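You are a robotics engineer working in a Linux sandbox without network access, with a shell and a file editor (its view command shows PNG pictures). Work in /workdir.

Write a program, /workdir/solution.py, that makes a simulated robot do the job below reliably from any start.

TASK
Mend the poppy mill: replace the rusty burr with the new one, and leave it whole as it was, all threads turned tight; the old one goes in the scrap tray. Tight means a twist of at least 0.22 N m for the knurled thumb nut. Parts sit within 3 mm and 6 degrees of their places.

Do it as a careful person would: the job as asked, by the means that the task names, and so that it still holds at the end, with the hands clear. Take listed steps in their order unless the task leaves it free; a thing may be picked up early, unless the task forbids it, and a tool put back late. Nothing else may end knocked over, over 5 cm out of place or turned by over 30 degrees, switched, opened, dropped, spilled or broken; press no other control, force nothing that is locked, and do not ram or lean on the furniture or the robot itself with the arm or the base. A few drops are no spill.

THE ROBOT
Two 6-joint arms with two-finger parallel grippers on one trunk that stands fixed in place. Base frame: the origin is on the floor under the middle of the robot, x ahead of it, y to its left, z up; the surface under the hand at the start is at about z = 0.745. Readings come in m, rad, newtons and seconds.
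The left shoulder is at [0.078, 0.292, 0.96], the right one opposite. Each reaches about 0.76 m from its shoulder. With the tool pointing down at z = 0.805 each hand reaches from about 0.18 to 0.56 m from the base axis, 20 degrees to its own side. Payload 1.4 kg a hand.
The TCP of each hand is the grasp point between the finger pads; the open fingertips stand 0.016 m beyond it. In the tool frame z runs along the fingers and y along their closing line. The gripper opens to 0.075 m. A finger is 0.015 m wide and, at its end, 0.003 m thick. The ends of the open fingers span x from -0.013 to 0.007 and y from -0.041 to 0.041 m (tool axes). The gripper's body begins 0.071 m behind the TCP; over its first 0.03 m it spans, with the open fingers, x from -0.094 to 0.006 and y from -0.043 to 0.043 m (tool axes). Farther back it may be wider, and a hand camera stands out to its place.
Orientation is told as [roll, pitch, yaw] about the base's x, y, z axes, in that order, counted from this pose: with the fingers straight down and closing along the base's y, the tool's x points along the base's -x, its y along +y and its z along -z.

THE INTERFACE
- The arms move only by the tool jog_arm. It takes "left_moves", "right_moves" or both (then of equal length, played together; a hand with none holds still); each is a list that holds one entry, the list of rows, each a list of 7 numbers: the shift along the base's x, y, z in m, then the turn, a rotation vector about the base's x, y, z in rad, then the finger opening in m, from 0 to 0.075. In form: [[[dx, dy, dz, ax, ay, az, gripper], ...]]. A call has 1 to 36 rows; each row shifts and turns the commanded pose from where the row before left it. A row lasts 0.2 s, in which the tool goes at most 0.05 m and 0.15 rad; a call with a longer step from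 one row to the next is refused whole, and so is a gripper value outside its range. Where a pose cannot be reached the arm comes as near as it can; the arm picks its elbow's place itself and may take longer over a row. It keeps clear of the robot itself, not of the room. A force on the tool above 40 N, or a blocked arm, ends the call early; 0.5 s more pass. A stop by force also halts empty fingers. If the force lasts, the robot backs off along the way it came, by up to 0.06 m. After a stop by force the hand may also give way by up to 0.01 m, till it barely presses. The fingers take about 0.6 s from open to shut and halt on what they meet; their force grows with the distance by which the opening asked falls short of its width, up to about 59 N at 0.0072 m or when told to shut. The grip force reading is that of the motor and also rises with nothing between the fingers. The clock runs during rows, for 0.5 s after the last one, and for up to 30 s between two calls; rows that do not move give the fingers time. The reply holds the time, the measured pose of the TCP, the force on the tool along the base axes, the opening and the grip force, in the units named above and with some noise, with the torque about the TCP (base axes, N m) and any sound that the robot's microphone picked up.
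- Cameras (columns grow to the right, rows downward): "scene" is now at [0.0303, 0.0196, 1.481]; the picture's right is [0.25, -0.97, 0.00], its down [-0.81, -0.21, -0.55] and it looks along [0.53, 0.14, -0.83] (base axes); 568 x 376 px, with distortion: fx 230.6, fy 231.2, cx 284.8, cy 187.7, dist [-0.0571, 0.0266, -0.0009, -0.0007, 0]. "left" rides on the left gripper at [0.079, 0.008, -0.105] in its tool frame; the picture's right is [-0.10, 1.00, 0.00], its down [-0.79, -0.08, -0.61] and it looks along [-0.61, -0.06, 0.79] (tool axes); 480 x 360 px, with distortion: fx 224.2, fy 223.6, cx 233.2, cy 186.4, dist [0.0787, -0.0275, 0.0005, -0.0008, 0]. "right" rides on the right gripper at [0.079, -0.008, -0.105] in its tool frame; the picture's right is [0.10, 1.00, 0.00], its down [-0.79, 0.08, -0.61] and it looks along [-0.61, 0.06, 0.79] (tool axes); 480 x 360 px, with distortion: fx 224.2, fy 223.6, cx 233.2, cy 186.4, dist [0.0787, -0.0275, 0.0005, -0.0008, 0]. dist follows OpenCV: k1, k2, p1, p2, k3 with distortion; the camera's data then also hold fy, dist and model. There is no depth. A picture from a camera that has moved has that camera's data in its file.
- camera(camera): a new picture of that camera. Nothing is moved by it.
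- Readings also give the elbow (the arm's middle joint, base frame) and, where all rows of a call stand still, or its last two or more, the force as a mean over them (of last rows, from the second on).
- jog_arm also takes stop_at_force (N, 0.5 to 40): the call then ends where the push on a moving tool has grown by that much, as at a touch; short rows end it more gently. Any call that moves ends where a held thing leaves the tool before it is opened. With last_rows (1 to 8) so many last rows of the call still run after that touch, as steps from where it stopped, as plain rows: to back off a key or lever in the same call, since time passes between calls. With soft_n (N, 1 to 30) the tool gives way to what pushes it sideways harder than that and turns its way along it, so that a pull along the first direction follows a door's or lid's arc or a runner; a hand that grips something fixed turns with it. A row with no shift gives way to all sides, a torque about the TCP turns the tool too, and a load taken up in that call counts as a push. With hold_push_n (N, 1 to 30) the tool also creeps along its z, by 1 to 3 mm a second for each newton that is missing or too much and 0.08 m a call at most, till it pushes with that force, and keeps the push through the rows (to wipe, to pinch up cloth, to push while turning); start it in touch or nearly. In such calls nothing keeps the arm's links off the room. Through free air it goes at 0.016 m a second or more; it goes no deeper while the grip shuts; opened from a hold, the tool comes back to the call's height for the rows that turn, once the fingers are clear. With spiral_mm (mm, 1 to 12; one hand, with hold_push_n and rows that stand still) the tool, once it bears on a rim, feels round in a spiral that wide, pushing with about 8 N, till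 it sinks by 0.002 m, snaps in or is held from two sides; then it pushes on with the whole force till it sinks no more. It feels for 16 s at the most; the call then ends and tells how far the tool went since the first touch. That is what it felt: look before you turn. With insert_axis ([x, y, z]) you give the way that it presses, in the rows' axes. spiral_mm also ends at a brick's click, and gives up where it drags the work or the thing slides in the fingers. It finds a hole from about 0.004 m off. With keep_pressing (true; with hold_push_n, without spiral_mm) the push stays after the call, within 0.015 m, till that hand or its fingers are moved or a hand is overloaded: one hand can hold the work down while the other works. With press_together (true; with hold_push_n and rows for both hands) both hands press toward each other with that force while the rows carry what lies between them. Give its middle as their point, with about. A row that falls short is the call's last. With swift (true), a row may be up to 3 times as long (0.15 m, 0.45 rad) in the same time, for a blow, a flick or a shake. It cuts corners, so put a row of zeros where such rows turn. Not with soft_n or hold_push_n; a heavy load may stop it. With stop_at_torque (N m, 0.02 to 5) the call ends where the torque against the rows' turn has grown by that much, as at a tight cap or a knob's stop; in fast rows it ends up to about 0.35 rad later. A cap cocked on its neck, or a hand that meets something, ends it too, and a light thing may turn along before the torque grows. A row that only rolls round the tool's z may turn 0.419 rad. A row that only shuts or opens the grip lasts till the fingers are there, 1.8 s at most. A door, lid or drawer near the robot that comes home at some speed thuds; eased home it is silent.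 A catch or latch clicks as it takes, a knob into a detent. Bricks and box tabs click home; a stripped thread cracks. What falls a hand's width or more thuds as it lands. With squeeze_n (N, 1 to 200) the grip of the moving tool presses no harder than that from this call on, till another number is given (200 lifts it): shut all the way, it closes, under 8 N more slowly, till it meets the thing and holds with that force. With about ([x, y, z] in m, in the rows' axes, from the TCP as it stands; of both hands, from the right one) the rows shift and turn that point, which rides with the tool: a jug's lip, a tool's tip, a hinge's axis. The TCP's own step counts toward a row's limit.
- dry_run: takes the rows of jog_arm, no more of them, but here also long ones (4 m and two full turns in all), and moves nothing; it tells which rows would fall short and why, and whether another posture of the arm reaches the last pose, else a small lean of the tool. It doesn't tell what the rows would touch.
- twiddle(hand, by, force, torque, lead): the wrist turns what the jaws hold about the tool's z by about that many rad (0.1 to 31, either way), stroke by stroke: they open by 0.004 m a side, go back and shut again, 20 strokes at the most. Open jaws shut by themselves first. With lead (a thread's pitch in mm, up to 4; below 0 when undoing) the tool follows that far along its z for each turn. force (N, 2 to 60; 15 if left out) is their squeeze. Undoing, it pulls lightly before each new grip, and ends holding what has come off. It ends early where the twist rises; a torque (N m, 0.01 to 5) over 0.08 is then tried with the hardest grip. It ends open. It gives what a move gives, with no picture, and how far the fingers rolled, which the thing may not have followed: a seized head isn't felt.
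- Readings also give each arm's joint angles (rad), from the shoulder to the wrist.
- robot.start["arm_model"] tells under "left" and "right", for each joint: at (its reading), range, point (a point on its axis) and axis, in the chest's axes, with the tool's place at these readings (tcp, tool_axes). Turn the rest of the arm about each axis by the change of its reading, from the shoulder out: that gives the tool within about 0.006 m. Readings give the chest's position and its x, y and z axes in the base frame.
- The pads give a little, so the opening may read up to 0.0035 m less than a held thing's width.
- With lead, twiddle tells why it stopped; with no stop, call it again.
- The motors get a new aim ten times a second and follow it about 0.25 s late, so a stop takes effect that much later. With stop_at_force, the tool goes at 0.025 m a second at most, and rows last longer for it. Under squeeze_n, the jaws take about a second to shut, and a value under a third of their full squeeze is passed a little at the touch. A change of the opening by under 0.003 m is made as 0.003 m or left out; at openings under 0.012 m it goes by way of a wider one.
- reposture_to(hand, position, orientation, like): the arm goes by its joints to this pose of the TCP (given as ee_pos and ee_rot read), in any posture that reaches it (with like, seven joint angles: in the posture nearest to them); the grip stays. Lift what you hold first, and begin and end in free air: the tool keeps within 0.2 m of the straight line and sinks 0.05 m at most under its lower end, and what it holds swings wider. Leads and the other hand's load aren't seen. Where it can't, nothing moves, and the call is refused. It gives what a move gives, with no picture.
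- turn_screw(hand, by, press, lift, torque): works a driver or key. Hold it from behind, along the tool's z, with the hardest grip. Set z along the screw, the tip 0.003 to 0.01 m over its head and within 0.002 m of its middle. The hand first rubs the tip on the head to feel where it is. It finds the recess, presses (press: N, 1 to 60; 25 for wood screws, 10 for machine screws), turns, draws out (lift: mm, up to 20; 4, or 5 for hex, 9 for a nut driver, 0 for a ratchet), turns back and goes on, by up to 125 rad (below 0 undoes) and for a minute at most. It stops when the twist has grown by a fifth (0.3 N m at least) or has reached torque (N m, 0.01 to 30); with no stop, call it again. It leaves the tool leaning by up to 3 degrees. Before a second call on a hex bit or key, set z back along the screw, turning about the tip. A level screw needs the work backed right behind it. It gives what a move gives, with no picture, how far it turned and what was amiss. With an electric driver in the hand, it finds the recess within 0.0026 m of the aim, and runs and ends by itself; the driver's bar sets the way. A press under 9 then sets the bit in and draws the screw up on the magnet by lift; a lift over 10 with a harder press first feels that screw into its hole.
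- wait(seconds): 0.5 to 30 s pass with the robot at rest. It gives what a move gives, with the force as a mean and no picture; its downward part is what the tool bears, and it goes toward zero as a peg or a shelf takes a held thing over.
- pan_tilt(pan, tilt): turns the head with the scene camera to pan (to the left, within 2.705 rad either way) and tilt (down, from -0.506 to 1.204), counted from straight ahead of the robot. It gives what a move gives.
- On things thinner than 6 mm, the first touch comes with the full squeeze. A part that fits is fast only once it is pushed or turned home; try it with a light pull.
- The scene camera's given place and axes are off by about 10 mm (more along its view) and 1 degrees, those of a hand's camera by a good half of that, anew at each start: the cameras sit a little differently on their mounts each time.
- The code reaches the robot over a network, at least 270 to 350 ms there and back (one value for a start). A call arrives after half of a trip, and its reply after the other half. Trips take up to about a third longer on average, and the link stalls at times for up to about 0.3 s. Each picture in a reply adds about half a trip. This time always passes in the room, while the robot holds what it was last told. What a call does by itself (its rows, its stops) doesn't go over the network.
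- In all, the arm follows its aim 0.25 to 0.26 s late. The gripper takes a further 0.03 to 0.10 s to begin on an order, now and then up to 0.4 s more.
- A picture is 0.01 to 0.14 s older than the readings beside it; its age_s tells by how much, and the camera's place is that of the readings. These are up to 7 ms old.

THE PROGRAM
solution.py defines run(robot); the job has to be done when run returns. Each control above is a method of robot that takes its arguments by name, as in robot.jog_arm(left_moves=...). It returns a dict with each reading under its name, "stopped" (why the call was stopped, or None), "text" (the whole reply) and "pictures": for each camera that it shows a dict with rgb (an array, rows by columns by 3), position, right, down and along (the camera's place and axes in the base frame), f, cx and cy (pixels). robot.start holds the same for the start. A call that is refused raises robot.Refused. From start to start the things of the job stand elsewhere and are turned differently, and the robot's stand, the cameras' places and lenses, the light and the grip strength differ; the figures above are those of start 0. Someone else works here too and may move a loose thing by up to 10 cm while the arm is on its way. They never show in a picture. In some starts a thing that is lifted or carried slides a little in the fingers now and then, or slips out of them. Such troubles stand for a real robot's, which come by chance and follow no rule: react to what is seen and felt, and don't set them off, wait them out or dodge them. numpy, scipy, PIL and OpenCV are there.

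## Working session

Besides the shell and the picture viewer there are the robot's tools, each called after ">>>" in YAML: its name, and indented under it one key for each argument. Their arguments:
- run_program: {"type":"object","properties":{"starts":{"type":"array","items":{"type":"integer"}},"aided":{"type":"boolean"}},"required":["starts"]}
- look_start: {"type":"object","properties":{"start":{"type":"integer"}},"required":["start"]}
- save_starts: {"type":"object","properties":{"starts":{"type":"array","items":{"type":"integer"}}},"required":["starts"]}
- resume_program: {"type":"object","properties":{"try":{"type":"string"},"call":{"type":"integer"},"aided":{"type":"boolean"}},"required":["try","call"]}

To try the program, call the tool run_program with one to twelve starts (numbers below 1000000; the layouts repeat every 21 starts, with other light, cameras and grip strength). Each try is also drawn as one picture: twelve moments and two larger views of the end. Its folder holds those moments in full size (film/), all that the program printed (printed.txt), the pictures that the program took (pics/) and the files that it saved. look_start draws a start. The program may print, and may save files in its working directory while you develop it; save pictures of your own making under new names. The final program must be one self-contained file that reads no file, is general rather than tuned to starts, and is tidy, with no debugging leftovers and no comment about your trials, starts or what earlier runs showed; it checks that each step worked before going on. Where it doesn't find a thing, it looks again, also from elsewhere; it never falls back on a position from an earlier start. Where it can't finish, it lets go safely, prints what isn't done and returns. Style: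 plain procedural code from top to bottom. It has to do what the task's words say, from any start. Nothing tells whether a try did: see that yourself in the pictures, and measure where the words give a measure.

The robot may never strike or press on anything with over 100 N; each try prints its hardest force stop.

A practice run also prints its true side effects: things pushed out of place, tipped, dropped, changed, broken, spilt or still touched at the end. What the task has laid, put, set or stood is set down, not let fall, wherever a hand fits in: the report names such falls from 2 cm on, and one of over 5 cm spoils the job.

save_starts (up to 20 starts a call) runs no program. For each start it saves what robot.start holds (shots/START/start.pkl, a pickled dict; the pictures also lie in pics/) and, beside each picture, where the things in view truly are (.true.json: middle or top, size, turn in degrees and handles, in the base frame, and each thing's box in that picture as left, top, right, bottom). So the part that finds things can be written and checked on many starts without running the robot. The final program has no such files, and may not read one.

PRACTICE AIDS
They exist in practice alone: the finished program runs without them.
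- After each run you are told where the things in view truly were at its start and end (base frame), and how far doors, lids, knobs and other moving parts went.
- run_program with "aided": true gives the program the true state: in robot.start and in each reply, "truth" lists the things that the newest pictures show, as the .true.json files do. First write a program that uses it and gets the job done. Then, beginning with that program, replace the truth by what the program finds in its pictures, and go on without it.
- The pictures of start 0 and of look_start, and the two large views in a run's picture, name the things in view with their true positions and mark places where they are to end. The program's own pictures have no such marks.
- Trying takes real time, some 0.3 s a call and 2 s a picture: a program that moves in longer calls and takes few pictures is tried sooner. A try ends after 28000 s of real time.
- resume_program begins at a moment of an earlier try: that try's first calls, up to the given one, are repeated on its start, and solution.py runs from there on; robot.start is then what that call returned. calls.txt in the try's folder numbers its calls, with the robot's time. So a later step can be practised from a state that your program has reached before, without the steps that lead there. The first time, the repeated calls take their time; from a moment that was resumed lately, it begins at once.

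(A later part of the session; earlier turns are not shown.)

```bash
cd /workdir; sed -n 1,340p src/d_steps.py
```

```text
# ---------------------------------------------------------------- finding things

def find_from_head(things):
    for pan, tilt in ((0.1, 0.95), (0.45, 0.9), (-0.3, 0.9), (0.1, 0.75)):
        read(world.robot.pan_tilt(pan=pan, tilt=tilt))
        view = look_from_head()
        for thing in things:
            thing.p = np.array([0.45, 0.05, 0.006 if thing is world.new else 0.0])
            score, thing.p, thing.R = sweep(view, thing, (0.21, 0.48))
            if score > 0.55:
                things = [other for other in things if other is not thing]
        if not things:
            return
    raise Trouble("the " + " and the ".join(thing.name for thing in things) + " cannot be found")


def calibrate(arm, thing, height, angles):
    """Look at a thing from several sides (yaw, lean) to learn the arm's errors. Gives the views."""
    views, mounted = [], False
    for number, (yaw, lean) in enumerate(angles * 2):
        gaze(arm, thing.p + 0.25 * height * UP, yaw * DEG * arm.side, lean * DEG, height + (0 if views else 0.035))
        mounted = mounted or calibrate_camera(arm)
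        if mounted:
            view = look(arm)
            views += [view] * sight(arm, view, thing, 0.12 * (number > len(views)))
        if len(views) == len(angles):
            return views
    raise Trouble(f"the {arm.name} camera does not make out the {thing.name}")


def find_crank(views):
    sightings = [(measure_yaw(view, world.hopper, np.pi), yaw_of(world.hopper.R)) for view in views]
    score, yaw = max(sightings)
    if not score:
        raise Trouble("the crank cannot be made out")
    world.crank_yaw, world.hopper.R = yaw, turn(yaw * UP)


def check_mill(arm):
    """A picture that shows the mill where it stood, taken from where the hand is."""
    for _ in range(2):
        view = look(arm)
        if arm.part:
            sight_held(arm, view)
        if sight(arm, view, world.foot):
            return view
    raise Trouble("the mill is not seen where it stood")


def find_on_table(arm, thing):
    """Look for a thing from where the hand is, then from above and from other sides."""
    for yaw, lean, reach in ((None, None, 0.02), (0, 5, 0.12), (60, 0, 0.12), (-60, 0, 0.2)):
        if yaw is not None:
            gaze(arm, thing.p, yaw * DEG, lean * DEG, 0.21)
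        view = look(arm)
        if sight(arm, view, thing, reach):
            return view
    raise Trouble(f"the {thing.name} cannot be found")


# ---------------------------------------------------------------- taking and leaving parts

def grasp(arm, part):
    """Shut the fingers on a part, which settles between them. Tells whether they hold it."""
    set_fingers(arm, 0.0)
    if abs(arm.width - part.width) > 0.0045:
        set_fingers(arm, opening_for(part))
        return False
    closing, axis = arm.R[:, 1], part.R[:, 2]
    R = turn(np.cross(closing, axis) * (closing @ axis)) @ part.R
    middle = arm.R.T @ (part.p + part.grip * axis - arm.p) * [1, 0, 1]
    arm.hold_R = arm.R.T @ R
    arm.hold_p = middle - part.grip * arm.hold_R[:, 2]
    arm.part, arm.hold_share, arm.checked_at, part.place = part, 0.0, None, "hand"
    set_joints(arm, arm.q)
    return True


def release(arm, place, p):
    """Ease off first, or the hand would shoot on when the fingers open."""
    set_fingers(arm, 0.0)
    part, arm.part, arm.load, arm.checked_at = arm.part, None, 0.0, None
    part.place, part.p, part.R, part.doubt = place, p, turn(yaw_of(part.R) * UP), 3 * MM
    set_fingers(arm, opening_for(part))


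def held_pose(arm, place, yaw):
    """The hand's pose, at a given yaw, that has the held part upright at a place."""
    R = turn((yaw + yaw_of(arm.part.R) - yaw_of(arm.R)) * UP) @ arm.hold_R.T
    return place - R @ arm.hold_p, R


def held_lean(arm):
    axis = arm.hold_R[:, 2]
    return np.arctan2(-axis[0], -axis[2])


def set_down(arm, place, yaw):
    """Lower the held part until it bears on what is under it, let go, and see that it lies there."""
    part = arm.part
    if norm(part.p - place) > 0.02:
        travel(arm, *held_pose(arm, place + 0.012 * UP, yaw))
    go(arm, *held_pose(arm, place - MM * UP, yaw), step=0.008, push=2.5)
    press(arm, 7)
    release(arm, "table", np.r_[part.p[:2], place[2]])
    go(arm, arm.p + (part.bands[-1, 3] - part.grip + 0.03) * UP, arm.R)
    find_on_table(arm, part)


def laying(arm, spot, lean):
    """Choices for the hand that sets down a part held at a lean."""
    return sideways(arm, spot, [lean])[:3] if lean < -12 * DEG else ahead(arm, spot, [lean])


def parking(arm, part, near):
    """Spots and yaws at which the held part can be set down."""
    for spot in free_spots(part, near):
        for yaw, _ in attitudes(arm, part, spot, laying(arm, spot, held_lean(arm))):
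            if not part.extras or norm(spot + 0.07 * heading(yaw + yaw_of(part.R) - yaw_of(arm.R)) - world.foot.p) > 0.2:
                yield spot, yaw


def any_attitude(arm, part):
    """Attitudes in which a part can be taken as it lies, only to lay it somewhere else."""
    choices = ahead(arm, part.p, np.array([26, 32]) * DEG) + ahead(arm, part.p, np.array([12, 0, -15]) * DEG)
    if part.extras:
        choices = [(yaw_of(part.R) + side, lean * DEG) for lean in (0, 10, -10, 20, -20) for side in (0, np.pi)]
    return attitudes(arm, part, part.p, choices)


def pick_up(arm, part, choose):
    """Take a part from the table in an attitude that choose() gives for it as it lies.
    Tells whether there was such an attitude."""
    arm.opening = opening_for(part)
    for _ in range(5):
        choice = next(choose(), None)
        if choice is None:
            return False
        aimed_at, aimed_yaw, R = part.p, yaw_of(part.R), attitude(*choice)
        travel(arm, part.p + (part.bands[-1, 3] + 0.03) * UP, R)
        hover = arm.p
        view = find_on_table(arm, part)
        if part in (world.new, world.runner, world.hopper):
            R_known = part.R
            measure_yaw(view, part, np.pi if part.extras else np.pi / 2)
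            if part.extras and abs(wrap(yaw_of(part.R) - aimed_yaw)) < 7 * DEG:
                part.R = R_known
        if norm(part.p - aimed_at) > 0.015 or norm(arm.p - hover) > 0.01 or abs(wrap(yaw_of(part.R) - aimed_yaw)) > 6 * DEG:
            continue
        go_exactly(arm, part.p + part.grip * UP, R, 0.0015, step=0.02)
        if grasp(arm, part):
            go(arm, arm.p + 0.015 * UP, arm.R, step=0.01, free=False)
            return True
    raise Trouble(f"the {part.name} cannot be picked up")


# ---------------------------------------------------------------- taking the mill apart

def pull_off(part):
    """Lift the topmost part off the axle. Tells whether it came; if not, it is let go again."""
    arm = world.left
    R = attitude(*mill_attitude(part))
    arm.opening = opening_for(part)
    for _ in range(3):
        travel(arm, world.foot.p + min(part.p[2] + part.grip + 0.03, AXLE_TOP + 0.012 + part.grip) * UP, R)
        view = check_mill(arm)
        if part is world.runner:
            follow_pins(view)
        if part is world.old:
            world.old.R = world.runner.R
            measure_yaw(view, part, np.pi / 2)
            world.foot.R = part.R
        go_exactly(arm, part.p + part.grip * UP, R, MM, step=0.015)
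        if grasp(arm, part):
            break
    else:
        raise Trouble(f"the {part.name} cannot be gripped")
    world.stack.pop()
    yaw, start = yaw_of(arm.R), part.p[2]
    go(arm, *held_pose(arm, world.foot.p + (start + 0.008) * UP, yaw), step=0.004, push=-12 if part is world.cap else -4)
    if part is world.nut and part.p[2] < start + 0.005:
        release(arm, "mill", world.foot.p + start * UP)
        world.stack.append(part)
        return False
    lift_clear(part, yaw)
    check_mill(arm)
    return True


def lift_clear(part, yaw):
    arm = world.left
    for pull in (0, 3, 7, 18 if part is world.cap else 9):
        go(arm, *held_pose(arm, world.foot.p + (AXLE_TOP + 0.009) * UP, yaw), step=0.015, push=-pull, free=False)
        if part.p[2] > AXLE_TOP + 0.002:
            return
    raise Trouble(f"the {part.name} does not come off")


def follow_pins(view):
    """The runner's pins tell more exactly than the loose crank how the hopper was turned."""
    world.runner.R = turn(world.hopper_yaw * UP)
    if measure_yaw(view, world.runner, 20 * DEG):
        world.hopper.R = turn(wrap(yaw_of(world.runner.R) - world.hopper_yaw) * UP) @ world.hopper.R
        world.hopper_yaw = yaw_of(world.runner.R)


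def park(part, near):
    arm = world.left
    set_down(arm, *first(parking(arm, part, near), f"park the {part.name}"))


def nut_strokes():
    """The yaws between which the hand can swing round the nut, and the lean that this takes."""
    arm, p = world.left, world.foot.p + 0.146 * UP
    out = bearing(arm, p)
    options = ((out - span * DEG, out + span * DEG, lean * DEG) for span in (105, 90, 75, 60, 45) for lean in (0, 8, 14, 20, 26)
               if all(joints_for(arm, p + rise * UP, attitude(out + share * span * DEG, lean * DEG))[1] > 0.04
                      for share, rise in ((0, 0.025), (1, 0), (-1, 0), (0.5, 0), (-0.5, 0))))
    return first(options, "turn the nut")


def swing(arm, p, yaw, lean, swing_step, **options):
    """Turn the hand about an upright axis through a point."""
    out = bearing(arm, p)
    path = [arm.q]
    for share in np.linspace(0, 1, 13)[1:]:
        between = (1 - share) * (out + wrap(yaw_of(arm.R) - out)) + share * yaw
        path.append(joints_for(arm, p, attitude(between, lean), path[-1])[0])
    drive(arm, pace(arm, path, 0.06, swing_step), swift=True, **options)


def grip_nut(yaw, lean):
    """Swing the open hand to a yaw and shut it on the nut. The hand aims off by as much as it
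    missed the nut before."""
    arm, nut = world.left, world.nut
    p = nut.p + NUT_GRIP * UP
    set_fingers(arm, 0.062)
    if abs(wrap(yaw - yaw_of(arm.R))) > 0.1:
        swing(arm, p + world.nut_aim, yaw, lean, 0.42, free=False)
        world.nut_aim = np.clip(world.nut_aim + 0.8 * (p - arm.p), -0.008, 0.008)
    if norm(p - arm.p) > 0.003:
        go_exactly(arm, p, attitude(yaw, lean), 0.002)
    set_fingers(arm, 0.0)
    if abs(arm.width - nut.width) > 0.004:
        raise Trouble("the nut is not between the fingers")


def reach_nut(lean):
    arm = world.left
    arm.opening = 0.062
    R = attitude(bearing(arm, world.nut.p), lean)
    travel(arm, world.foot.p + 0.165 * UP, R)
    check_mill(arm)
    go(arm, world.nut.p + NUT_GRIP * UP, R, step=0.015)
    world.nut_aim = np.zeros(3)


def unscrew(turns):
    arm, nut = world.left, world.nut
    low, high, lean = nut_strokes()
    reach_nut(lean)
    stroke = (high - low) / (2 * np.pi)
    for _ in range(int(np.ceil(turns / stroke))):
        grip_nut(low, lean)
        nut.p = np.r_[nut.p[:2], min(nut.p[2] + stroke * PITCH, nut.seat + FREE_TURNS * PITCH)]
        swing(arm, nut.p + NUT_GRIP * UP, high, lean, 0.3, free=False)
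    set_fingers(arm, opening_for(nut))


def take_off(part):
    """Take the topmost part off the mill and leave it on the table."""
    if part.place == "mill":
        if part is world.nut and part.p[2] < part.seat + FREE_TURNS * PITCH:
            unscrew(FREE_TURNS + 0.3 - (part.p[2] - part.seat) / PITCH)
        if part is world.hopper:
            world.hopper_yaw = yaw_of(part.R)
        for _ in range(4):
            if pull_off(part):
                break
            unscrew(1.0)
        else:
            raise Trouble("the nut does not come off")
    if part.place == "hand" and part is world.old:
        set_down(world.left, *first(handover_spots(), "hand over the rusty burr"))
    if part.place == "hand":
        park(part, world.foot.p - 0.12 * heading(bearing(world.left, world.foot.p)))


# ---------------------------------------------------------------- the rusty burr

def tray_attitude(leans, spare):
    """An attitude in which the right hand reaches over the scrap tray with a length to spare."""
    arm = world.right
    p = world.tray.p + 0.06 * UP + spare * heading(bearing(arm, world.tray.p))
    return first((choice for choice in ahead(arm, p, leans) if joints_for(arm, p, attitude(*choice))[1] > 0.03),
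                 "reach the scrap tray")


def tray_lean():
    return tray_attitude(np.array([24, 30, 36, 42]) * DEG, 0.025)[1]


def handover_spots():
    """Spots, with the left hand's yaw, where that hand can leave the rusty burr and the right one can take it."""
    left, right = world.left, world.right
    left_lean, right_lean = held_lean(left) if left.part else -20 * DEG, tray_lean()
    for spot in free_spots(world.old, world.handover):
        if any(attitudes(right, world.old, spot, ahead(right, spot, [right_lean]))):
            for yaw, _ in attitudes(left, world.old, spot, laying(left, spot, left_lean)):
                yield spot, yaw


def take_over_rusty_burr():
    """Get the rusty burr into the right hand. Where that cannot reach it, the left one brings it nearer."""
    left, right, burr = world.left, world.right, world.old
    for _ in range(2):
        rest(left)
        calibrate(right, burr, 0.09, [(0, 10), (-30, 25)])
        gaze(right, world.tray.p, 0, 20 * DEG, 0.12)
        find_on_table(right, world.tray)
        if pick_up(right, burr, lambda: attitudes(right, burr, burr.p, ahead(right, burr.p, [tray_lean()]))):
            sight_held(right, look(right))
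            return
        rest(right)
        if pick_up(left, burr, lambda: any_attitude(left, burr)):
            set_down(left, *first(handover_spots(), "hand over the rusty burr"))
    raise Trouble("the right hand cannot reach the rusty burr")


def in_tray(part):
    return np.abs((part.p - world.tray.p) @ world.tray.R)[:2].max() < 0.03


def scrap_rusty_burr():
    arm, burr, tray = world.right, world.old, world.tray
    if not in_tray(burr):
        take_over_rusty_burr()
        for _ in range(4):
```

```bash
cd /workdir; sed -n 340,660p src/d_steps.py; cat dev.py; cat go.sh
```

```text
        for _ in range(4):
            aimed_at, yaw = tray.p, tray_attitude([held_lean(arm)], 0.0)[0]
            travel(arm, *held_pose(arm, tray.p + 0.045 * UP, yaw))
            find_on_table(arm, tray)
            if norm(tray.p - aimed_at) < 0.015:
                break
        go_exactly(arm, *held_pose(arm, tray.p + 0.016 * UP, yaw), 1.5 * MM, step=0.02)
        tray.place, burr.hue = "filled", np.float32([3, -2, 0])
        set_down(arm, tray.p + 0.004 * UP, yaw)
    if not in_tray(burr):
        raise Trouble("the rusty burr is not in the scrap tray")
    tray.place, burr.place = "table", "tray"
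    rest(arm)


# ---------------------------------------------------------------- building the mill up

def keyed_yaw(part):
    """The yaw that a part has to have on the mill, and the turn after which it looks the same."""
    if part is world.new:
        return yaw_of(world.foot.R), np.pi
    if part is world.runner:
        return world.crank_yaw, np.pi
    if part is world.hopper:
        return yaw_of(world.runner.R), 2 * np.pi
    return None


def fetch(part, yaw, lean):
    """Pick a part up so that it suits the mill with the hand in the given attitude. Where it
    cannot be taken like that as it lies, first lay it somewhere better."""
    arm, key = world.left, keyed_yaw(part)

    def suitable():
        choices = sideways(arm, part.p, [lean])
        if key:
            choices = [(yaw + yaw_of(part.R) - key[0] + extra + slack * DEG, lean)
                       for slack in (0, 5, -5) for extra in np.arange(0, 6, key[1])]
            choices.sort(key=lambda choice: wrap(choice[0] - bearing(arm, part.p)) < 0)
        return attitudes(arm, part, part.p, choices if part.p[0] < 0.46 else [])

    def better_spots():
        for spot in free_spots(part, part.p):
            for next_yaw, _ in attitudes(arm, part, spot, sideways(arm, spot, [lean])[:2]):
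                choices = ahead(arm, spot, [held_lean(arm)])
                if key:
                    lay = next_yaw - yaw + key[0] - yaw_of(part.R) + yaw_of(arm.R)
                    choices = [(lay + extra, held_lean(arm)) for extra in np.arange(0, 6, key[1])]
                for lay_yaw, _ in attitudes(arm, part, spot, choices):
                    yield spot, lay_yaw

    for _ in range(3):
        if pick_up(arm, part, suitable):
            return
        if not pick_up(arm, part, lambda: any_attitude(arm, part)):
            break
        view = look(arm)
        if sight_held(arm, view) and part is world.new:
            measure_held_yaw(view)
        set_down(arm, *first(better_spots(), f"lay the {part.name} within reach"))
    raise Trouble(f"the {part.name} is out of reach")


def measure_held_yaw(view):
    arm = world.left
    if measure_yaw(view, arm.part, 15 * DEG):
        arm.hold_R = arm.R.T @ arm.part.R


def thread_on(part, yaw):
    """Get the held part over the tip of the axle: look at both, then feel round the best guess."""
    arm, foot = world.left, world.foot
    radius = part.bands[:, 2].max()
    offsets = [(radius + 0.014) * heading(yaw)] + [(radius + 0.025) * heading(yaw + side * np.pi / 2) for side in (1, -1)]
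    poses = [held_pose(arm, foot.p + offset + (AXLE_TOP + 0.009) * UP, yaw) for offset in offsets + [np.zeros(3)]]
    travel(arm, *first((pose for pose in poses if joints_for(arm, *pose)[1] > 0.01), "reach the axle"))
    view = check_mill(arm)
    if part is world.new:
        measure_yaw(masked(view, [part, altered(mill_shape(), bands=mill_shape().bands[-1:])]), foot, 15 * DEG)
    if part in (world.new, world.runner):
        measure_held_yaw(view)
    above = (AXLE_TOP + 0.006) * UP
    go(arm, *held_pose(arm, foot.p + above + 0.002 * UP, yaw), step=0.02)
    for offset in np.r_[np.zeros((2, 3)), circle(6) * 1.7 * MM, circle(10) * 3.2 * MM]:
        for _ in range(2):
            check_mill(arm)
            miss = foot.p + offset + above - part.p
            if norm(miss) > 0.005 or norm(part.R[:2, 2]) > 2 * DEG:
                go(arm, *held_pose(arm, foot.p + offset + above, yaw), step=0.01)
            nudge(arm, arm.p + foot.p + offset + above - part.p, 0.5 * MM, 2.5 * MM)
            if norm(miss[:2]) < 0.004:
                break
        for _ in range(4):
            height = part.p[2]
            dip(arm, max(height - AXLE_TOP, 0) + 0.007, push=2.5)
            if part.p[2] > height - MM or part.p[2] < AXLE_TOP - 0.005:
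                break
        if part is world.cap:
            press(arm, 24 if offset.any() else 16)
            drive(arm, [arm.q], push=0.5)
        if part.p[2] < AXLE_TOP - 0.005:
            return
        dip(arm, part.p[2] - above[2], push=-1)
    raise Trouble(f"the {part.name} does not go onto the axle")


def lower(height, yaw):
    """Slide the held part down the axle, to about a height, till it bears on something."""
    arm = world.left
    if arm.part.p[2] > height + 0.012:
        go(arm, *held_pose(arm, world.foot.p + (height + 0.008) * UP, yaw), step=0.015, free=False)
    go(arm, *held_pose(arm, world.foot.p + height * UP, yaw), step=0.004, push=3)
    press(arm, 8)
    return arm.part.p[2]


def slide_home(part, seat):
    """Slide the held part down to its seat. One with holes is first set on top of its pins, turned
    out of line, so that the drop onto them can be told from that height."""
    arm, key = world.left, keyed_yaw(part)
    yaw = yaw_of(arm.R) + (wrap(key[0] - yaw_of(part.R), key[1]) if key else 0)
    if part not in (world.new, world.hopper):
        if lower(seat, yaw) < seat + 0.003:
            return
        raise Trouble(f"the {part.name} does not go home")
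    above = world.foot.p + (seat + PIN + 0.008) * UP
    rooms = {extra: joints_for(arm, *held_pose(arm, above, yaw + extra * DEG))[1] for extra in (0, 3, -3, 6, -6, 9, -9, 14, -14)}
    on_pins = lower(seat + PIN, yaw + max((14, -14), key=rooms.get) * DEG)
    for extra in (extra * DEG for extra, room in rooms.items() if room > -0.03):
        go(arm, *held_pose(arm, above, yaw_of(arm.R)), step=0.005, push=-2)
        go(arm, *held_pose(arm, above, yaw + extra), free=False)
        height = lower(seat + 0.002, yaw + extra)
        if height < on_pins - 0.6 * PIN:
            return
        on_pins = max(on_pins, height)
    raise Trouble(f"the {part.name} does not drop onto its pins")


def put_on(part):
    """Put a part on the mill. One that has got there without being set home is taken off first."""
    arm = world.left
    take_off(part)
    seat = part.seat + (FREE_TURNS * PITCH if part is world.nut else 0)
    yaw, lean = mill_attitude(part)
    fetch(part, yaw, lean)
    thread_on(part, yaw)
    slide_home(part, seat)
    release(arm, "mill", world.foot.p + seat * UP)
    world.stack.append(part)
    go(arm, world.foot.p + min(seat + part.grip + 0.03, AXLE_TOP + 0.012 + part.grip) * UP, arm.R, step=0.02)
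    view = check_mill(arm)
    if part is world.runner:
        part.R = turn(world.crank_yaw * UP)
        measure_yaw(view, part, 20 * DEG)


def twist(arm):
    """The clockwise torque on what the hand holds, from how far the wrist falls short of its aim."""
    return STIFFNESS[5] * (arm.side * (arm.q + arm.bias - arm.command)[5] - arm.friction[5])


def screw_down():
    arm, nut = world.left, world.nut
    low, high, lean = nut_strokes()
    reach_nut(lean)
    turns = FREE_TURNS - (nut.p[2] - nut.seat) / PITCH
    while turns < FREE_TURNS + 3:
        grip_nut(high, lean)
        yaw, felt = high, 0.0
        while yaw > low + 0.01:
            safe = 2 * np.pi * (FREE_TURNS - 0.9 - turns)
            step = min(yaw - low, 0.25 if felt > 0.16 else max(safe, 0.8))
            yaw, turns = yaw - step, turns + step / (2 * np.pi)
            nut.p = np.r_[nut.p[:2], max(nut.p[2] - PITCH * step / (2 * np.pi), nut.seat)]
            swing(arm, nut.p + NUT_GRIP * UP, yaw, lean, 0.3, free=False)
            if turns > FREE_TURNS - 1:
                send(arm, [arm.command])
            felt = twist(arm)
            if felt > TWIST and turns > FREE_TURNS - 1:
                nut.p = world.foot.p + nut.seat * UP
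                set_fingers(arm, opening_for(nut))
                return
    raise Trouble("the nut does not get tight")


def finish():
    gaze(world.left, world.foot.p + 0.08 * UP, 0, 15 * DEG, 0.2)
    check_mill(world.left)
    rest(world.left)


# ---------------------------------------------------------------- when a step goes wrong

def on_axle(part):
    return norm((part.p - world.foot.p)[:2]) < 0.007 and part.p[2] < AXLE_TOP


def empty_hand(arm):
    """Set down what the hand holds, open it and take it out of the way."""
    if arm.part and on_axle(arm.part):
        lift_clear(arm.part, yaw_of(arm.R))
    if arm.part:
        set_down(arm, *first(parking(arm, arm.part, arm.p), f"set down the {arm.part.name}"))
    set_fingers(arm, max(arm.width, 0.062))
    rest(arm)


def find_mill():
    """Look at the mill afresh, as it may have been moved or turned."""
    arm = world.left
    gaze(arm, world.foot.p + 0.05 * UP, 0, 10 * DEG, 0.22)
    view = find_on_table(arm, world.foot)
    if world.hopper.place == "mill":
        find_crank([view])


def find_lost(part):
    """Find a part that has slipped out of the fingers, under where that happened."""
    arm = world.left if part.p[1] > -0.05 else world.right
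    part.place, part.R, part.doubt = "table", turn(yaw_of(part.R) * UP), 0.02
    part.p = np.r_[part.p[:2], 0.0]
    gaze(arm, part.p, 0, 5 * DEG, 0.21)
    find_on_table(arm, part)
    rest(arm)


def recover():
    """Get back to a known state, with the hands empty and every part found."""
    for part in world.things:
        if part.place == "lost" and on_axle(part):
            part.place, part.R = "mill", turn(yaw_of(part.R) * UP)
            part.p = world.foot.p + (part.seat + FREE_TURNS * PITCH * (part is world.nut)) * UP
            world.stack.append(part)
    for arm in sorted((world.left, world.right), key=lambda arm: arm.part is None):
        empty_hand(arm)
    if world.crank_yaw is not None:
        find_mill()
    for part in world.things:
        if part.place == "lost":
            find_lost(part)


# ---------------------------------------------------------------- the job

def set_up(robot):
    world.robot = robot
    world.left, world.right = make_arm(robot.start, "left", 1), make_arm(robot.start, "right", -1)
    make_things()
    read(robot.start)
    for arm in (world.left, world.right):
        arm.command = arm.q
        p, R, _ = forward(arm, arm.q)
        view = make_view(robot.start["pictures"][arm.name])
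        arm.camera_p, arm.camera_R = R.T @ (view.p - p) - GRIP_POINT, R.T @ view.R
        arm.stated_camera_R = arm.camera_R


def survey():
    rest(world.right)
    rest(world.left)
    world.crank_yaw = None
    find_from_head([world.foot, world.new, world.tray])
    world.foot.R, world.new.doubt, world.tray.doubt = np.eye(3), 0.015, 0.015
    move_mill(world.foot.p)
    world.board = world.new.p
    find_crank(calibrate(world.left, world.foot, 0.195, [(0, 10), (-55, 12), (-105, -12), (50, 12), (105, -20)]))
    world.handover = np.array([0.3, -0.08, 0.0])
    world.handover = first(handover_spots(), "hand over the rusty burr")[0]


def plan():
    """The steps of the job, each with what it acts on and the words for it."""
    parts = [world.runner, world.hopper, world.collar, world.nut, world.cap]
    steps = [(survey, [], "finding the things")]
    steps += [(take_off, [part], f"taking off the {part.name}") for part in parts[::-1] + [world.old]]
    steps += [(scrap_rusty_burr, [], "putting the rusty burr in the scrap tray")]
    steps += [(put_on, [part], f"putting on the {part.name}") for part in [world.new] + parts]
    steps.insert(-1, (screw_down, [], "turning the nut tight"))
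    return steps + [(finish, [], "checking the mill")]


def attempt(step, parts):
    """Do a step, up to four times. Tells whether it worked."""
    for number in range(4):
        try:
            if number:
                recover()
            step(*parts)
            return True
        except (Trouble, world.robot.Refused, np.linalg.LinAlgError) as trouble:
            print(f"Trouble: {trouble}.")
    return False


def give_up(undone):
    print("Not done: " + ", ".join(undone) + ".")
    for arm in (world.left, world.right):
        try:
            empty_hand(arm)
        except (Trouble, world.robot.Refused, np.linalg.LinAlgError) as trouble:
            print(f"The {arm.name} hand is not clear: {trouble}.")


def run(robot):
    set_up(robot)
    steps = plan()
    for number, (step, parts, _) in enumerate(steps):
        if not attempt(step, parts):
            give_up([words for _, _, words in steps[number:]])
            return
    print("The mill is mended and the rusty burr is in the scrap tray.")
"""development harness: builds sol.py, records, keeps checkpoints, replays and logs"""
import sys,os,pickle,importlib.util,traceback,time,glob
import numpy as np, cv2
from scipy.spatial.transform import Rotation as Rot
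np.set_printoptions(precision=1,suppress=True,linewidth=220)
def source(): return ''.join(open(f).read() for f in sorted(glob.glob('/workdir/src/*.py')))
def load(text=None):
    path='/tmp/sol_%d.py'%os.getpid()
    open(path,'w').write(text or source())
    spec=importlib.util.spec_from_file_location('sol',path); m=importlib.util.module_from_spec(spec); spec.loader.exec_module(m); return m
class End(BaseException): pass
class Refused(Exception): pass
def folder(run): return glob.glob(f'/workdir/runs/{run}*')[0]
def records(folder):
    out=[]
    with open(folder+'/rec.pkl','rb') as f:
        while True:
            try: out.append(pickle.load(f))
            except Exception: return out
def pack(r):
    r=dict(r); r['pictures']={k:{**p,'rgb':cv2.imencode('.png',p['rgb'],[cv2.IMWRITE_PNG_COMPRESSION,1])[1]} for k,p in r.get('pictures',{}).items()}; return r
def unpack(r):
    r=dict(r); r['pictures']={k:{**p,'rgb':cv2.imdecode(p['rgb'],1)} for k,p in r.get('pictures',{}).items()}; return r
class Robot:
    """live, or replaying a record whose first entry is call n0"""
    def __init__(s,live=None,old=None,n0=0,save=None):
        s.live=live; s.old=old; s.n=s.n0=n0; s.f=open(save,'wb') if save else None
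        s.Refused=live.Refused if live else Refused; s.truth={}; s.seen={}; s.t=0; s.last=None; s.log=print
        s.start=unpack(old[0][2]) if old else live.start; s.put('start',{'n0':n0},s.start)
    def put(s,k,kw,r):
        if s.f: pickle.dump((k,kw,pack(r)),s.f); s.f.flush()
        s.t=r.get('time_s',s.t); s.reply=r
        if 'left_width' in r: s.last=r
        if r.get('pictures'):
            s.seen={t['name']:t for t in r.get('truth',[]) if 'centre' in t}; s.truth.update(s.seen)
    def spy(s):
        if s.live and s.spying: r=s.live.camera(camera='scene'); s.n+=1; s.put('spy',{},r); return True
    spying=False
    def __getattr__(s,k):
        def call(**kw):
            if s.live: r=getattr(s.live,k)(**kw)
            else:
                while s.n+1-s.n0<len(s.old) and s.old[s.n+1-s.n0][0]=='spy': s.n+=1
                if s.n+1-s.n0>=len(s.old): raise End('end of record')
                k0,kw0,r=s.old[s.n+1-s.n0]
                if k0!=k or any((h+'_moves' in kw)!=(h+'_moves' in kw0) for h in('left','right')): raise End(f'replay diverges at {s.n+1}: {k0} vs {k}')
                r=unpack(r)
            s.n+=1; s.put(k,kw,r)
            x=' | '.join(l for l in r.get('text','').split('\n') if l and not l.startswith(('time_s','left_','right_','chest','head pan','left j','right j','stops so')))
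            if k=='jog_arm' and (r['stopped'] or x): s.log('  !!',x[:260])
            return r
        return call
def save_state(sol,r,index,path):
    w={k:v for k,v in vars(sol.world).items() if k!='robot'}; pickle.dump(dict(world=w,index=index,n=r.n,truth=r.truth),open(path,'wb'))
STATE=('p','R','place','left_at')
def load_state(sol,r,path):
    """the saved state, with the constants of the present code"""
    st=pickle.load(open(path,'rb')); W=sol.world; start=pickle.load(open('/workdir/shots/0/start.pkl','rb'))
    class R0: pass
    R0.start=start; sol.set_up(R0); fresh=dict(vars(W)); vars(W).update(st['world']); W.robot=r; r.truth={**st['truth'],**r.truth}
    for k,v in fresh.items():
        if hasattr(v,'bands'):
            old=getattr(W,k); vars(old).update({a:b for a,b in vars(v).items() if a not in STATE and (a in CONST or a not in vars(old))})
        elif hasattr(v,'side'):
            old=getattr(W,k); vars(old).update({a:b for a,b in vars(v).items() if a not in vars(old) or a in('low','high')})
    if 'doubt' not in vars(pickle.load(open(path,'rb'))['world']['old']):
        for t in W.things:
            if t.place=='table' and t is not W.foot: t.doubt=.015 if t in(W.new,W.tray) else .003; t.p=np.r_[t.p[:2],.006*(t is W.new)]
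    return st['index']
CONST=('bands','hue','seat','grip','width','bore','marks','power','weight','extras')
def play(sol,r,f,state=None,main=None,keep=True,until=None,draw=None,data=None,stop=None):
    import hooks
    first=load_state(sol,r,state) if state else 0
    hooks.install(sol,r,f,draw,stop,data); plan,attempt=sol.plan,sol.attempt; count=[first]
    def counted(step,parts):
        if keep: save_state(sol,r,count[0],f'state_{r.n}.pkl')
        if until is not None and count[0]>=until: raise End(f'before step {until}')
        r.log('=== step',count[0]); count[0]+=1; return attempt(step,parts)
    sol.attempt=counted; sol.plan=lambda:plan()[first:]
    if state: sol.set_up=lambda robot:None
    try: (main or (lambda sol,r:sol.run(r)))(sol,r)
    except End as e: print('End',e); print('End',e,file=f)
    except Exception as e: traceback.print_exc(file=f,limit=-3); print('EXC',repr(e)[:200])
    f.flush()
def run(robot,resume=None,main=None,patch=None,spy=False,**options):
    text=source(); open('sol.py','w').write(text); sol=load(text); t=time.time()
    r=Robot(robot,None,resume[1] if resume else 0,'rec.pkl')
    r.spying=spy
    if patch: patch(sol,r)
    play(sol,r,open('log.txt','w'),resume and f'{folder(resume[0])}/state_{resume[1]}.pkl',main,**options)
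    print('calls',r.n,'t',r.t,'real',round(time.time()-t))
#!/bin/bash
# go.sh 'arguments of dev.run'
printf "import sys\nsys.path.insert(0,'/workdir')\nimport dev\n$2\ndef run(robot):\n    dev.run(robot,$1)\n" > /workdir/solution.py
```

```bash
cd /workdir; cat hooks.py; cat replay.py; cat mont.py; ls runs | tail -20; ls runs/033_start2
```

```text
import numpy as np, cv2, os, re
from dev import End
TRUE={'rusty burr':'rusty burr','new burr':'new burr','runner':'dark runner','hopper':'brass hopper','collar':'thrust collar','nut':'knurled thumb nut','cap':'axle cap','mill':'poppy mill foot','scrap tray':'scrap tray'}
HALF={'rusty burr':6,'new burr':6,'runner':10,'hopper':23.5,'collar':6,'nut':7,'cap':8,'mill':76,'scrap tray':11}
def install(sol,r,f,draw=None,stop=None,data=None):
    sol.print=lambda *a:(print(r.n,*a),print(r.n,'PRINT',*a,file=f,flush=True))
    W=sol.world; depth=[0]
    def log(*a): print(re.sub(r'(?<=\[) +| +(?=\])','',re.sub(' +',' ',' '.join(map(str,[r.n,round(r.t),*a])))),file=f,flush=True)
    r.log=log; sol.log=log
    def name(x):
        if hasattr(x,'name'): return x.name
        if isinstance(x,np.ndarray) and x.shape==(3,): return str((x*1000).round())
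        if isinstance(x,(float,np.floating)): return '%.3f'%x
        return str(x) if isinstance(x,(int,str)) else ''
    def vs(thing):
        if thing is None or thing.p is None or W.foot.p is None: return ''
        c=(thing.p+thing.R[:,2]*HALF[thing.name]/1000-W.foot.p)*1000; s=f'{thing.name} {c} yaw={np.degrees(sol.yaw_of(thing.R)):.1f}'+(f' tilt={np.degrees(thing.R[:2,2])}' if thing.place=='hand' else '')
        t=r.seen.get(TRUE[thing.name]); m=r.truth.get('poppy mill foot')
        if t and m and r.reply.get('pictures'): s+=f" ERR={c-(np.array(t['centre'])-np.r_[m['centre'][:2],.745])*1000} true {t['yaw']:.0f},{t['tilt']}"
        return s
    def armst(a): return f'p={(a.p-(W.foot.p if W.foot.p is not None else 0))*1000} yaw={np.degrees(sol.yaw_of(a.R)):.0f} w={a.width*1000:.1f}'
    def wrap(n,after=None,enter=False):
        if not hasattr(sol,n): return
        fn=getattr(sol,n)
        def g(*a,**k):
            if enter: log('>',n,*[name(x) for x in a]); depth[0]+=1
            if stop and stop==(n,*[name(x) for x in a][:len(stop)-1]): raise End('stop at %s'%(stop,))
            try: out=fn(*a,**k)
            except Exception as e:
                if enter: log('EXC',repr(e))
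                raise
            finally: depth[0]-=enter
            if after: after(out,*a,**k)
            return out
        setattr(sol,n,g)
    last={}
    def on_refine(out,view,edges_at,doubt,change,windows): last.update(view=view,edges=edges_at(out[0]),out=out,doubt=doubt)
    def pic(tag,extra=None):
        if draw and 'view' in last:
            v,e=last['view'],last['edges']; im=v.rgb[:,:,::-1].copy(); im[v.mask>0]=im[v.mask>0]*.8+[40,0,0]
            im=cv2.resize(np.clip(im,0,255).astype(np.uint8),None,fx=3,fy=3,interpolation=cv2.INTER_CUBIC)
            uv=e.uv if extra is None else extra
            for u,w in uv:
                if abs(u)<2000 and abs(w)<2000: cv2.circle(im,(int((u+.5)*24-4),int((w+.5)*24-4)),8,(0,255,255) if extra is None else (255,0,255),-1,cv2.LINE_AA,3)
            c=np.clip((np.percentile(uv,5,0)+np.percentile(uv,95,0))*1.5,0,[1440,1080]) if len(uv) else [720,540]; h=int(np.clip(np.ptp(uv,axis=0).max()*1.5+40,120,540)) if len(uv) else 540
            if im.shape[1]==1440:
                x0=int(np.clip(c[0]-h,0,1440-2*h)); y0=int(np.clip(c[1]-h,0,1080-2*h)); im=cv2.resize(cv2.rotate(im[y0:y0+2*h,x0:x0+2*h],cv2.ROTATE_180),(480,480),interpolation=cv2.INTER_AREA if h>240 else cv2.INTER_CUBIC)
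            cv2.imwrite(f'{draw}/{r.n:03d}_{tag}.png',im)
    def res():
        if 'out' not in last: return ''
        c,d,s=last['out']; return f"share={s:.2f} n={len(last['edges'].uv)} d={c[:3]*1000}{np.degrees(c[3:])}"
    def keep(kind,thing,view,arm=None):
        if data is not None and 'view' in last: data.append(dict(kind=kind,n=r.n,view=last['view'],thing=sol.SimpleNamespace(**vars(thing)),mill=W.foot.p,truth=dict(r.seen),arm=arm and sol.SimpleNamespace(**vars(arm)),out=last['out'],doubt=last['doubt']))
    def on_sight(out,arm,view,thing,reach=0):
        mill=thing is W.foot
        log('mill' if mill else 'table',out,res(),last.get('sweep',''),'|',vs(arm.part if mill else thing)); pic('mill' if mill else 'table')
        if out: keep('mill' if mill else 'table',sol.mill_shape() if mill else thing,view,arm)
        last.clear()
    def on_held(out,arm,view):
        log('held',out,res(),'hold',arm.hold_p*1000,'lean %.1f'%np.degrees(sol.held_lean(arm))); pic('held')
        if out: keep('held',arm.part,view,arm)
        last.clear()
    def on_table(out,view,thing,*a):
        log('table',out,res(),last.get('sweep',''),vs(thing)); pic('table')
        if out: keep('table',thing,view)
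        last.clear()
    def on_yaw(out,view,thing,span):
        log('yaw',out,vs(thing)); last.update(view=view,edges=None); pic('yaw_'+thing.name[:3],sol.pixels(view,thing.p+thing.marks[0]@thing.R.T)); last.clear()
    def on_sweep(out,view,thing,reach):
        last['sweep']='sweep=%.2f'%out[0]
        if view.mask.shape[1]!=480:
            t=r.truth.get(TRUE[thing.name]); log('head',thing.name,'%.2f'%out[0],out[1]*1000,t and (out[1][:2]-t['centre'][:2])*1000)
    def on_cam(out,arm): log('camera',out,res(),arm.camera_p*1000); pic('fingers'); last.clear()
    wrap('refine',on_refine); wrap('sweep',on_sweep); wrap('sight',on_sight); wrap('sight_held',on_held); wrap('sight_on_table',on_table); wrap('measure_yaw',on_yaw); wrap('calibrate_camera',on_cam)
    def on_drive(out,arm,path,push=0,**k):
        p=sol.true_pose(arm,path[-1])[0]; log('drive'+(f' push {push}' if push else ''),armst(arm),'miss',(arm.p-p)*1000,'' if not arm.part else f'z={arm.part.p[2]*1000:.1f}',f'F={r.last[arm.name+"_wrist_force"][2]}' if push else '')
    wrap('drive',on_drive); wrap('nudge',lambda o,arm,p,*a,**k:log('nudge miss',(arm.p-p)*1000)); wrap('set_fingers',lambda o,arm,g:log('fingers',g,armst(arm)))
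    def on_press(out,arm,push):
        if r.spy(): log('spy',vs(arm.part),'mill yaw',r.truth['poppy mill foot']['yaw'])
    wrap('press',on_press)
    wrap('twist',lambda o,arm:log('twist %.2f'%o,'Tz',r.last['left_ft_torque'][2]))
    for n in('survey','calibrate','pull_off','park','set_down','unscrew','scrap_rusty_burr','pick_up','put_on','fetch','thread_on','slide_home','screw_down','find_on_table','find_from_head','recover','finish','take_off','find_mill','find_lost'): wrap(n,enter=True)
import sys,os,shutil,dev
def replay(run,at=None,draw=None,out=None,data=None,own=False,patch=None):
    folder=dev.folder(run); sol=dev.load(open(folder+'/sol.py').read() if own else None); old=dev.records(folder); n0=old[0][1].get('n0',0); at=n0 if at is None else at
    r=dev.Robot(None,old[at-n0:],at)
    if draw: shutil.rmtree(draw,ignore_errors=True); os.makedirs(draw)
    if patch: patch(sol,r)
    dev.play(sol,r,open(out or '/tmp/replay.txt','w'),at and f'{folder}/state_{at}.pkl',keep=False,draw=draw,data=data); return sol
if __name__=='__main__': replay(sys.argv[1],int(sys.argv[2]) if len(sys.argv)>2 and sys.argv[2].isdigit() else None,'/workdir/d',own='own' in sys.argv)
import sys,cv2,numpy as np
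def mont(files,out,cols=3,scale=1.0,crop=None,label=True):
    ims=[]
    for f in files:
        im=cv2.imread(f) if isinstance(f,str) else f
        if crop: im=im[crop[1]:crop[3],crop[0]:crop[2]]
        im=cv2.resize(im,None,fx=scale,fy=scale,interpolation=cv2.INTER_CUBIC)
        if label and isinstance(f,str): cv2.putText(im,f[-32:],(2,12),0,0.4,(0,255,255),1)
        ims.append(im)
    h=max(i.shape[0] for i in ims);w=max(i.shape[1] for i in ims)
    rows=(len(ims)+cols-1)//cols
    M=np.zeros((rows*h,cols*w,3),np.uint8)
    for k,i in enumerate(ims):
        M[k//cols*h:k//cols*h+i.shape[0],k%cols*w:k%cols*w+i.shape[1]]=i
    cv2.imwrite(out,M)
if __name__=='__main__':
    mont(sys.argv[4:],sys.argv[1],int(sys.argv[2]),float(sys.argv[3]))
025_start0
026_start0
027_start0
028_start0
029_start0
030_start0
031_start0
032_start0
033_start1
033_start12
033_start15
033_start17
033_start2
033_start3
033_start4
033_start5
033_start6
033_start7
033_start8
033_start9
calls.txt
film
film.png
log.txt
pics
printed.txt
rec.pkl
sol.py
solution.py
state_0.pkl
state_116.pkl
state_132.pkl
state_15.pkl
state_151.pkl
state_185.pkl
state_217.pkl
state_268.pkl
state_30.pkl
state_96.pkl
```

```bash
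cd /workdir; sed -n '/=== step 2/,$p' runs/033_start2/log.txt | cut -c1-200 | grep -v -E "fingers 0.062|drive p=" | sed -n 20,150p
```

```text
83 191 fingers 0.0 p=[-0.4 0.4 148.3] yaw=68 w=33.6
84 193 drive push -4 p=[-0.4 -0.4 159.8] yaw=68 w=33.6 miss [-0.3 -0.8 3.9] z=146.6 F=-4.1
86 194 held True share=0.81 n=48 d=[-0.3 -0.7 2.6][0. -0. 0.] hold [-2.7 -0. 10.3] lean -20.0
86 194 mill True share=0.96 n=77 d=[-1.7 0.1 0.2][-1. 1.7 0.1] sweep=0.89 | nut [-2.5 -4.4 169.9] yaw=-0.1 tilt=[-1.6 -0.9] ERR=[-4.5 -3.4 1.9] true 66,0
86 194 > park nut [232. 211. 0.]
86 194 > set_down left [380. 280. 0.] 1.596
87 198 !! heard: thud | stopped in row 10 (left hand): the held thing left the tool; the commanded pose is now the measured one
87 198 EXC Trouble('the nut slipped out of the fingers')
87 198 EXC Trouble('the nut slipped out of the fingers')
87 198 EXC Trouble('the nut slipped out of the fingers')
87 PRINT Trouble: the nut slipped out of the fingers.
87 198 > recover
90 204 fingers 0.075 p=[-100.4 -623.2 219.2] yaw=-34 w=75.0
91 205 > find_mill
92 208 > find_on_table left mill
93 208 mill True share=0.78 n=202 d=[-0.7 -0.7 0.][0. -0.1 -0.3] sweep=0.79 | 
93 208 yaw 0.3371688118962009 hopper [0. 0. 91.5] yaw=-76.0 ERR=[0. -1. -0.5] true -77,0
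93 208 > find_lost nut
94 211 > find_on_table left nut
95 211 table True share=0.96 n=71 d=[-2.8 6.5 1.3][0. -0.1 0.] sweep=0.87 | nut [47. 131.9 7.] yaw=23.8 ERR=[-6. 4.9 -0.] true 90,0
96 213 > take_off nut
96 213 === step 3
96 213 > take_off collar
96 213 > pull_off collar
98 216 mill True share=0.92 n=183 d=[-0.3 -1.1 -0.3][0. -0. 0.1] sweep=0.91 | 
102 222 nudge miss [-0.3 0.1 0.1]
103 224 fingers 0.0 p=[-0.6 -0.2 128.3] yaw=68 w=22.6
104 225 drive push -4 p=[-0.1 -1.1 140.3] yaw=67 w=22.6 miss [0.1 -0.8 4.1] z=128.0 F=-4.1
106 227 held True share=0.77 n=43 d=[0.2 0.1 1.3][0. -0. 0.] hold [-4.3 -0.2 10.1] lean -20.0
106 227 mill True share=0.91 n=100 d=[-0.4 -0.5 -0.][-1.1 1.4 0.] sweep=0.89 | collar [-2.6 -3.8 168.3] yaw=0.0 tilt=[-1.2 -1.1] ERR=[-4.6 -3.8 0.3] true -76,2
106 227 > park collar [232. 211. 0.]
106 227 > set_down left [320. 340. 0.] 1.812
107 232 !! stopped in row 12 (left hand): the held thing left the tool; the commanded pose is now the measured one
107 232 EXC Trouble('the collar slipped out of the fingers')
107 232 EXC Trouble('the collar slipped out of the fingers')
107 232 EXC Trouble('the collar slipped out of the fingers')
107 PRINT Trouble: the collar slipped out of the fingers.
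107 232 > recover
110 238 fingers 0.075 p=[-98.1 -625.2 218.7] yaw=-34 w=75.0
111 240 > find_mill
112 242 > find_on_table left mill
113 242 mill True share=0.78 n=200 d=[-0.6 -0.5 -0.3][0. -0.1 -0.2] sweep=0.81 | 
113 242 yaw 0.3526427950502769 hopper [0. 0. 91.5] yaw=-75.6 ERR=[0. -1. -0.5] true -77,0
113 242 > find_lost collar
114 245 > find_on_table left collar
115 245 table True share=0.89 n=73 d=[4.1 21.7 2.8][0. -0.1 -0.] sweep=0.95 | collar [-15.1 207.6 6.] yaw=36.4 ERR=[-10.1 2.6 -0.] true 41,0
116 248 > take_off collar
116 248 === step 4
116 248 > take_off hopper
116 248 > pull_off hopper
118 252 mill True share=0.88 n=213 d=[0.8 -1.1 -0.4][-0.1 -0. 0.1] sweep=0.77 | 
120 255 nudge miss [0.4 -0.2 0.9]
121 257 fingers 0.0 p=[0.9 0.2 100.1] yaw=-76 w=54.4
122 258 drive push -4 p=[0.3 1.1 110.8] yaw=-76 w=54.4 miss [1.3 0.5 4.5] z=78.7 F=-6.3
124 261 held True share=0.76 n=108 d=[-0.4 0.3 0.5][0.1 0.3 0.] hold [0.6 -0.3 31.7] lean 0.5
124 261 mill True share=1.00 n=117 d=[-2.5 2.3 -1.1][0.5 0.4 -0.1] sweep=0.97 | hopper [0. 0.8 184.3] yaw=-75.6 tilt=[0.5 -0.2] ERR=[0. 0.8 0.3] true -77,1
124 261 > park hopper [232. 211. 0.]
124 261 > set_down left [280. 440. 0.] 0.829
126 268 drive push 2.5 p=[-57.4 285.2 31.9] yaw=48 w=54.4 miss [0.1 -0.5 0.2] z=0.2 F=3.5
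127 270 drive push 7 p=[-57.3 285.3 32.] yaw=48 w=54.4 miss [0. 0.2 0.2] z=0.4 F=1.1
128 270 spy hopper [-57.4 285. 23.9] yaw=47.6 tilt=[-0.2 -0.1] ERR=[-6.4 1. -0.1] true 46,0 mill yaw -77.0
129 271 fingers 0.0 p=[-57.5 285.4 32.1] yaw=48 w=54.4
130 273 fingers 0.075 p=[-57.5 285.3 32.1] yaw=48 w=74.5
131 274 > find_on_table left hopper
132 274 table True share=0.85 n=117 d=[-2.1 -0. 0.3][0.1 0.2 0.2] sweep=0.76 | hopper [-58. 285.2 23.5] yaw=47.6 ERR=[-7. 1.2 -0.5] true 46,0
132 274 === step 5
132 274 > take_off runner
132 274 > pull_off runner
134 279 mill True share=0.83 n=193 d=[0.6 -1.1 -0.7][0.1 -0.2 0.1] sweep=0.94 | 
134 279 yaw 0.8382708330949148 runner [0. 0. 64.] yaw=-76.1 ERR=[0. 0. -0.] true -77,0
137 284 nudge miss [0.2 -0.1 1.]
138 285 fingers 0.0 p=[0. -0.3 67.5] yaw=68 w=51.2
139 287 drive push -4 p=[-0.9 -1.1 75.7] yaw=68 w=51.2 miss [-0. -1.4 1.3] z=62.2 F=-6.7
141 290 held True share=0.94 n=62 d=[0.7 1.2 0.8][0. -0. -0.] hold [-6. -0.1 11.2] lean -20.6
141 290 mill True share=1.00 n=68 d=[-1.9 2.5 -1.5][0.4 0.2 -0.] sweep=0.96 | runner [2.4 -0.6 170.6] yaw=-76.0 tilt=[0. 0.4] ERR=[-0.6 0.4 1.6] true -77,0
141 290 > park runner [232. 211. 0.]
141 290 > set_down left [420. 20. 0.] 0.997
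142 294 !! heard: thud | stopped in row 10 (left hand): the held thing left the tool; the commanded pose is now the measured one
142 294 EXC Trouble('the runner slipped out of the fingers')
142 294 EXC Trouble('the runner slipped out of the fingers')
142 294 EXC Trouble('the runner slipped out of the fingers')
142 PRINT Trouble: the runner slipped out of the fingers.
142 294 > recover
145 301 fingers 0.075 p=[-102.5 -623.2 216.9] yaw=-35 w=75.0
146 302 > find_mill
147 305 > find_on_table left mill
148 305 mill True share=0.88 n=238 d=[-0.2 0.4 0.1][-0. 0.1 0.1] sweep=0.95 | 
148 305 > find_lost runner
149 308 > find_on_table left runner
150 308 table True share=0.90 n=91 d=[8.1 -0.9 -0.7][-0. -0. 0.] sweep=0.98 | runner [103.8 -147.4 10.] yaw=-86.5 ERR=[1.8 -0.4 -0.] true -88,0
151 312 > take_off runner
151 312 === step 6
151 312 > take_off rusty burr
151 312 > pull_off rusty burr
153 315 mill True share=0.83 n=208 d=[0.4 -1.2 -0.6][0. -0.1 0.] sweep=0.92 | 
153 315 yaw 0.6836013396581013 rusty burr [0. 0. 48.] yaw=-76.2 ERR=[0. 0. -0.] true -77,0
156 320 nudge miss [0.4 -0.3 1.]
157 321 fingers 0.0 p=[-0.1 0. 54.7] yaw=67 w=52.6
158 323 drive push -4 p=[-0.9 -0.3 66.4] yaw=67 w=52.6 miss [-0.2 -0.8 4.6] z=53.7 F=-5.6
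159 326 !! stopped in row 8 (left hand): the held thing left the tool; the commanded pose is now the measured one
159 326 EXC Trouble('the rusty burr slipped out of the fingers')
159 326 EXC Trouble('the rusty burr slipped out of the fingers')
159 PRINT Trouble: the rusty burr slipped out of the fingers.
159 326 > recover
162 332 fingers 0.075 p=[-100. -624.7 217.8] yaw=-35 w=75.0
163 333 > find_mill
164 336 > find_on_table left mill
165 336 mill True share=0.89 n=238 d=[0.1 0.8 -0.1][0.1 -0. 0.] sweep=0.95 | 
165 336 > take_off rusty burr
165 336 > pull_off rusty burr
167 340 mill True share=0.86 n=207 d=[1.3 0.4 -0.4][0. -0.2 0.1] sweep=0.93 | 
167 340 yaw 0.724312553803126 rusty burr [0. 0. 48.] yaw=-75.8 ERR=[-1. 1. -0.] true -77,0
173 348 nudge miss [0.5 0.4 0.2]
174 350 fingers 0.0 p=[-0. 0.4 53.6] yaw=67 w=52.6
175 351 drive push -4 p=[-0.4 0.6 63.6] yaw=67 w=52.6 miss [0.2 -0.2 2.9] z=51.9 F=-6.0
177 354 held True share=0.92 n=64 d=[-0.5 -1.3 1.2][-0. 0. -0.] hold [-1.7 -0. 10.5] lean -19.3
177 354 mill True share=1.00 n=57 d=[-2.1 0.9 -1.5][0.1 0.3 -0.] sweep=0.94 | rusty burr [5.1 -2.6 169.9] yaw=-76.0 tilt=[-0.8 0.3] ERR=[-0.9 0.4 1.9] true -77,0
177 354 > set_down left [300. -80. 0.] 0.651
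179 361 drive push 2.5 p=[-34.4 -237.2 14.7] yaw=37 w=52.6 miss [2. -2. 3.3] z=4.3 F=4.7
180 362 drive push 7 p=[-34.4 -236.9 14.5] yaw=37 w=52.6 miss [-0.1 0.3 -0.2] z=4.1 F=3.4
181 362 spy rusty burr [-35.9 -238.1 10.1] yaw=-105.8 tilt=[-0.4 0.6] ERR=[6.1 -1.1 4.1] true -107,0 mill yaw -77.0
182 363 fingers 0.0 p=[-34.5 -237.3 15.3] yaw=37 w=52.6
183 365 fingers 0.075 p=[-34.4 -237.2 15.4] yaw=37 w=74.5
184 367 > find_on_table left rusty burr
185 367 table True share=0.96 n=77 d=[-0.5 0.3 3.8][-0.3 -0.2 -0.1] sweep=0.73 | rusty burr [-36.4 -237. 6.] yaw=-105.8 ERR=[5.6 -0. -0.] true -107,0
185 367 === step 7
185 367 > scrap_rusty_burr
186 373 > calibrate right rusty burr 0.090 
188 376 camera True share=0.96 n=90 d=[0.4 -3.1 4.][0.1 0.8 0.2] [79.2 -5.8 -118.2]
189 376 table True share=0.98 n=54 d=[94. 87.3 15.3][2.6 -3.4 -0.2] sweep=0.93 | rusty burr [-34.1 -234.8 6.] yaw=-105.8 ERR=[7.9 2.2 -0.] true -107,0
191 381 table True share=1.00 n=91 d=[10. 0.7 -11.4][1.1 1.4 -1.2] sweep=0.65 | rusty burr [-31.4 -235. 6.] yaw=-105.8 ERR=[10.6 2. -0.] true -107,0
```

```bash
cd /workdir; cat > /tmp/g.py <<'E'
import sys; sys.path.insert(0,'/workdir')
import dev,numpy as np,glob
for s in (1,2,3,4,5,6,7,8,9,12,15,17):
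    R=dev.records(f'runs/033_start{s}')
    g=[r['left_grasp_force'] for k,kw,r in R if 'left_width' in r and kw.get('left_moves') and kw['left_moves'][0][-1][6]==0 and r['left_width']>0.01]
    print(s,'grip',np.percentile(g,[5,50,95]),len(R))
    for i,(k,kw,r) in enumerate(R):
        if 'left the tool' in r.get('text','') or 'thud' in r.get('text',''):
            rows=np.array((kw.get('left_moves') or kw.get('right_moves'))[0])
            print('  ',i,r['stopped'],len(rows),'swift' if kw.get('swift') else '',(np.linalg.norm(rows[:,:3],axis=1)*1000).round().astype(int).tolist(),'w',r['left_width'],'t',R[i-1][2]['time_s'],r['time_s'])
E
python /tmp/g.py
```

```text
1 grip [53.1 53.9 54.4] 573
2 grip [55.2 56.  56.5] 295Traceback (most recent call last):
  File "/tmp/g.py", line 10, in <module>
    print('  ',i,r['stopped'],len(rows),'swift' if kw.get('swift') else '',(np.linalg.norm(rows[:,:3],axis=1)*1000).round().astype(int).tolist(),'w',r['left_width'],'t',R[i-1][2]['time_s'],r['time_s'])
                                                                                                                                                                         ~~~~~~~~~^^^^^^^^^^
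KeyError: 'time_s'
```

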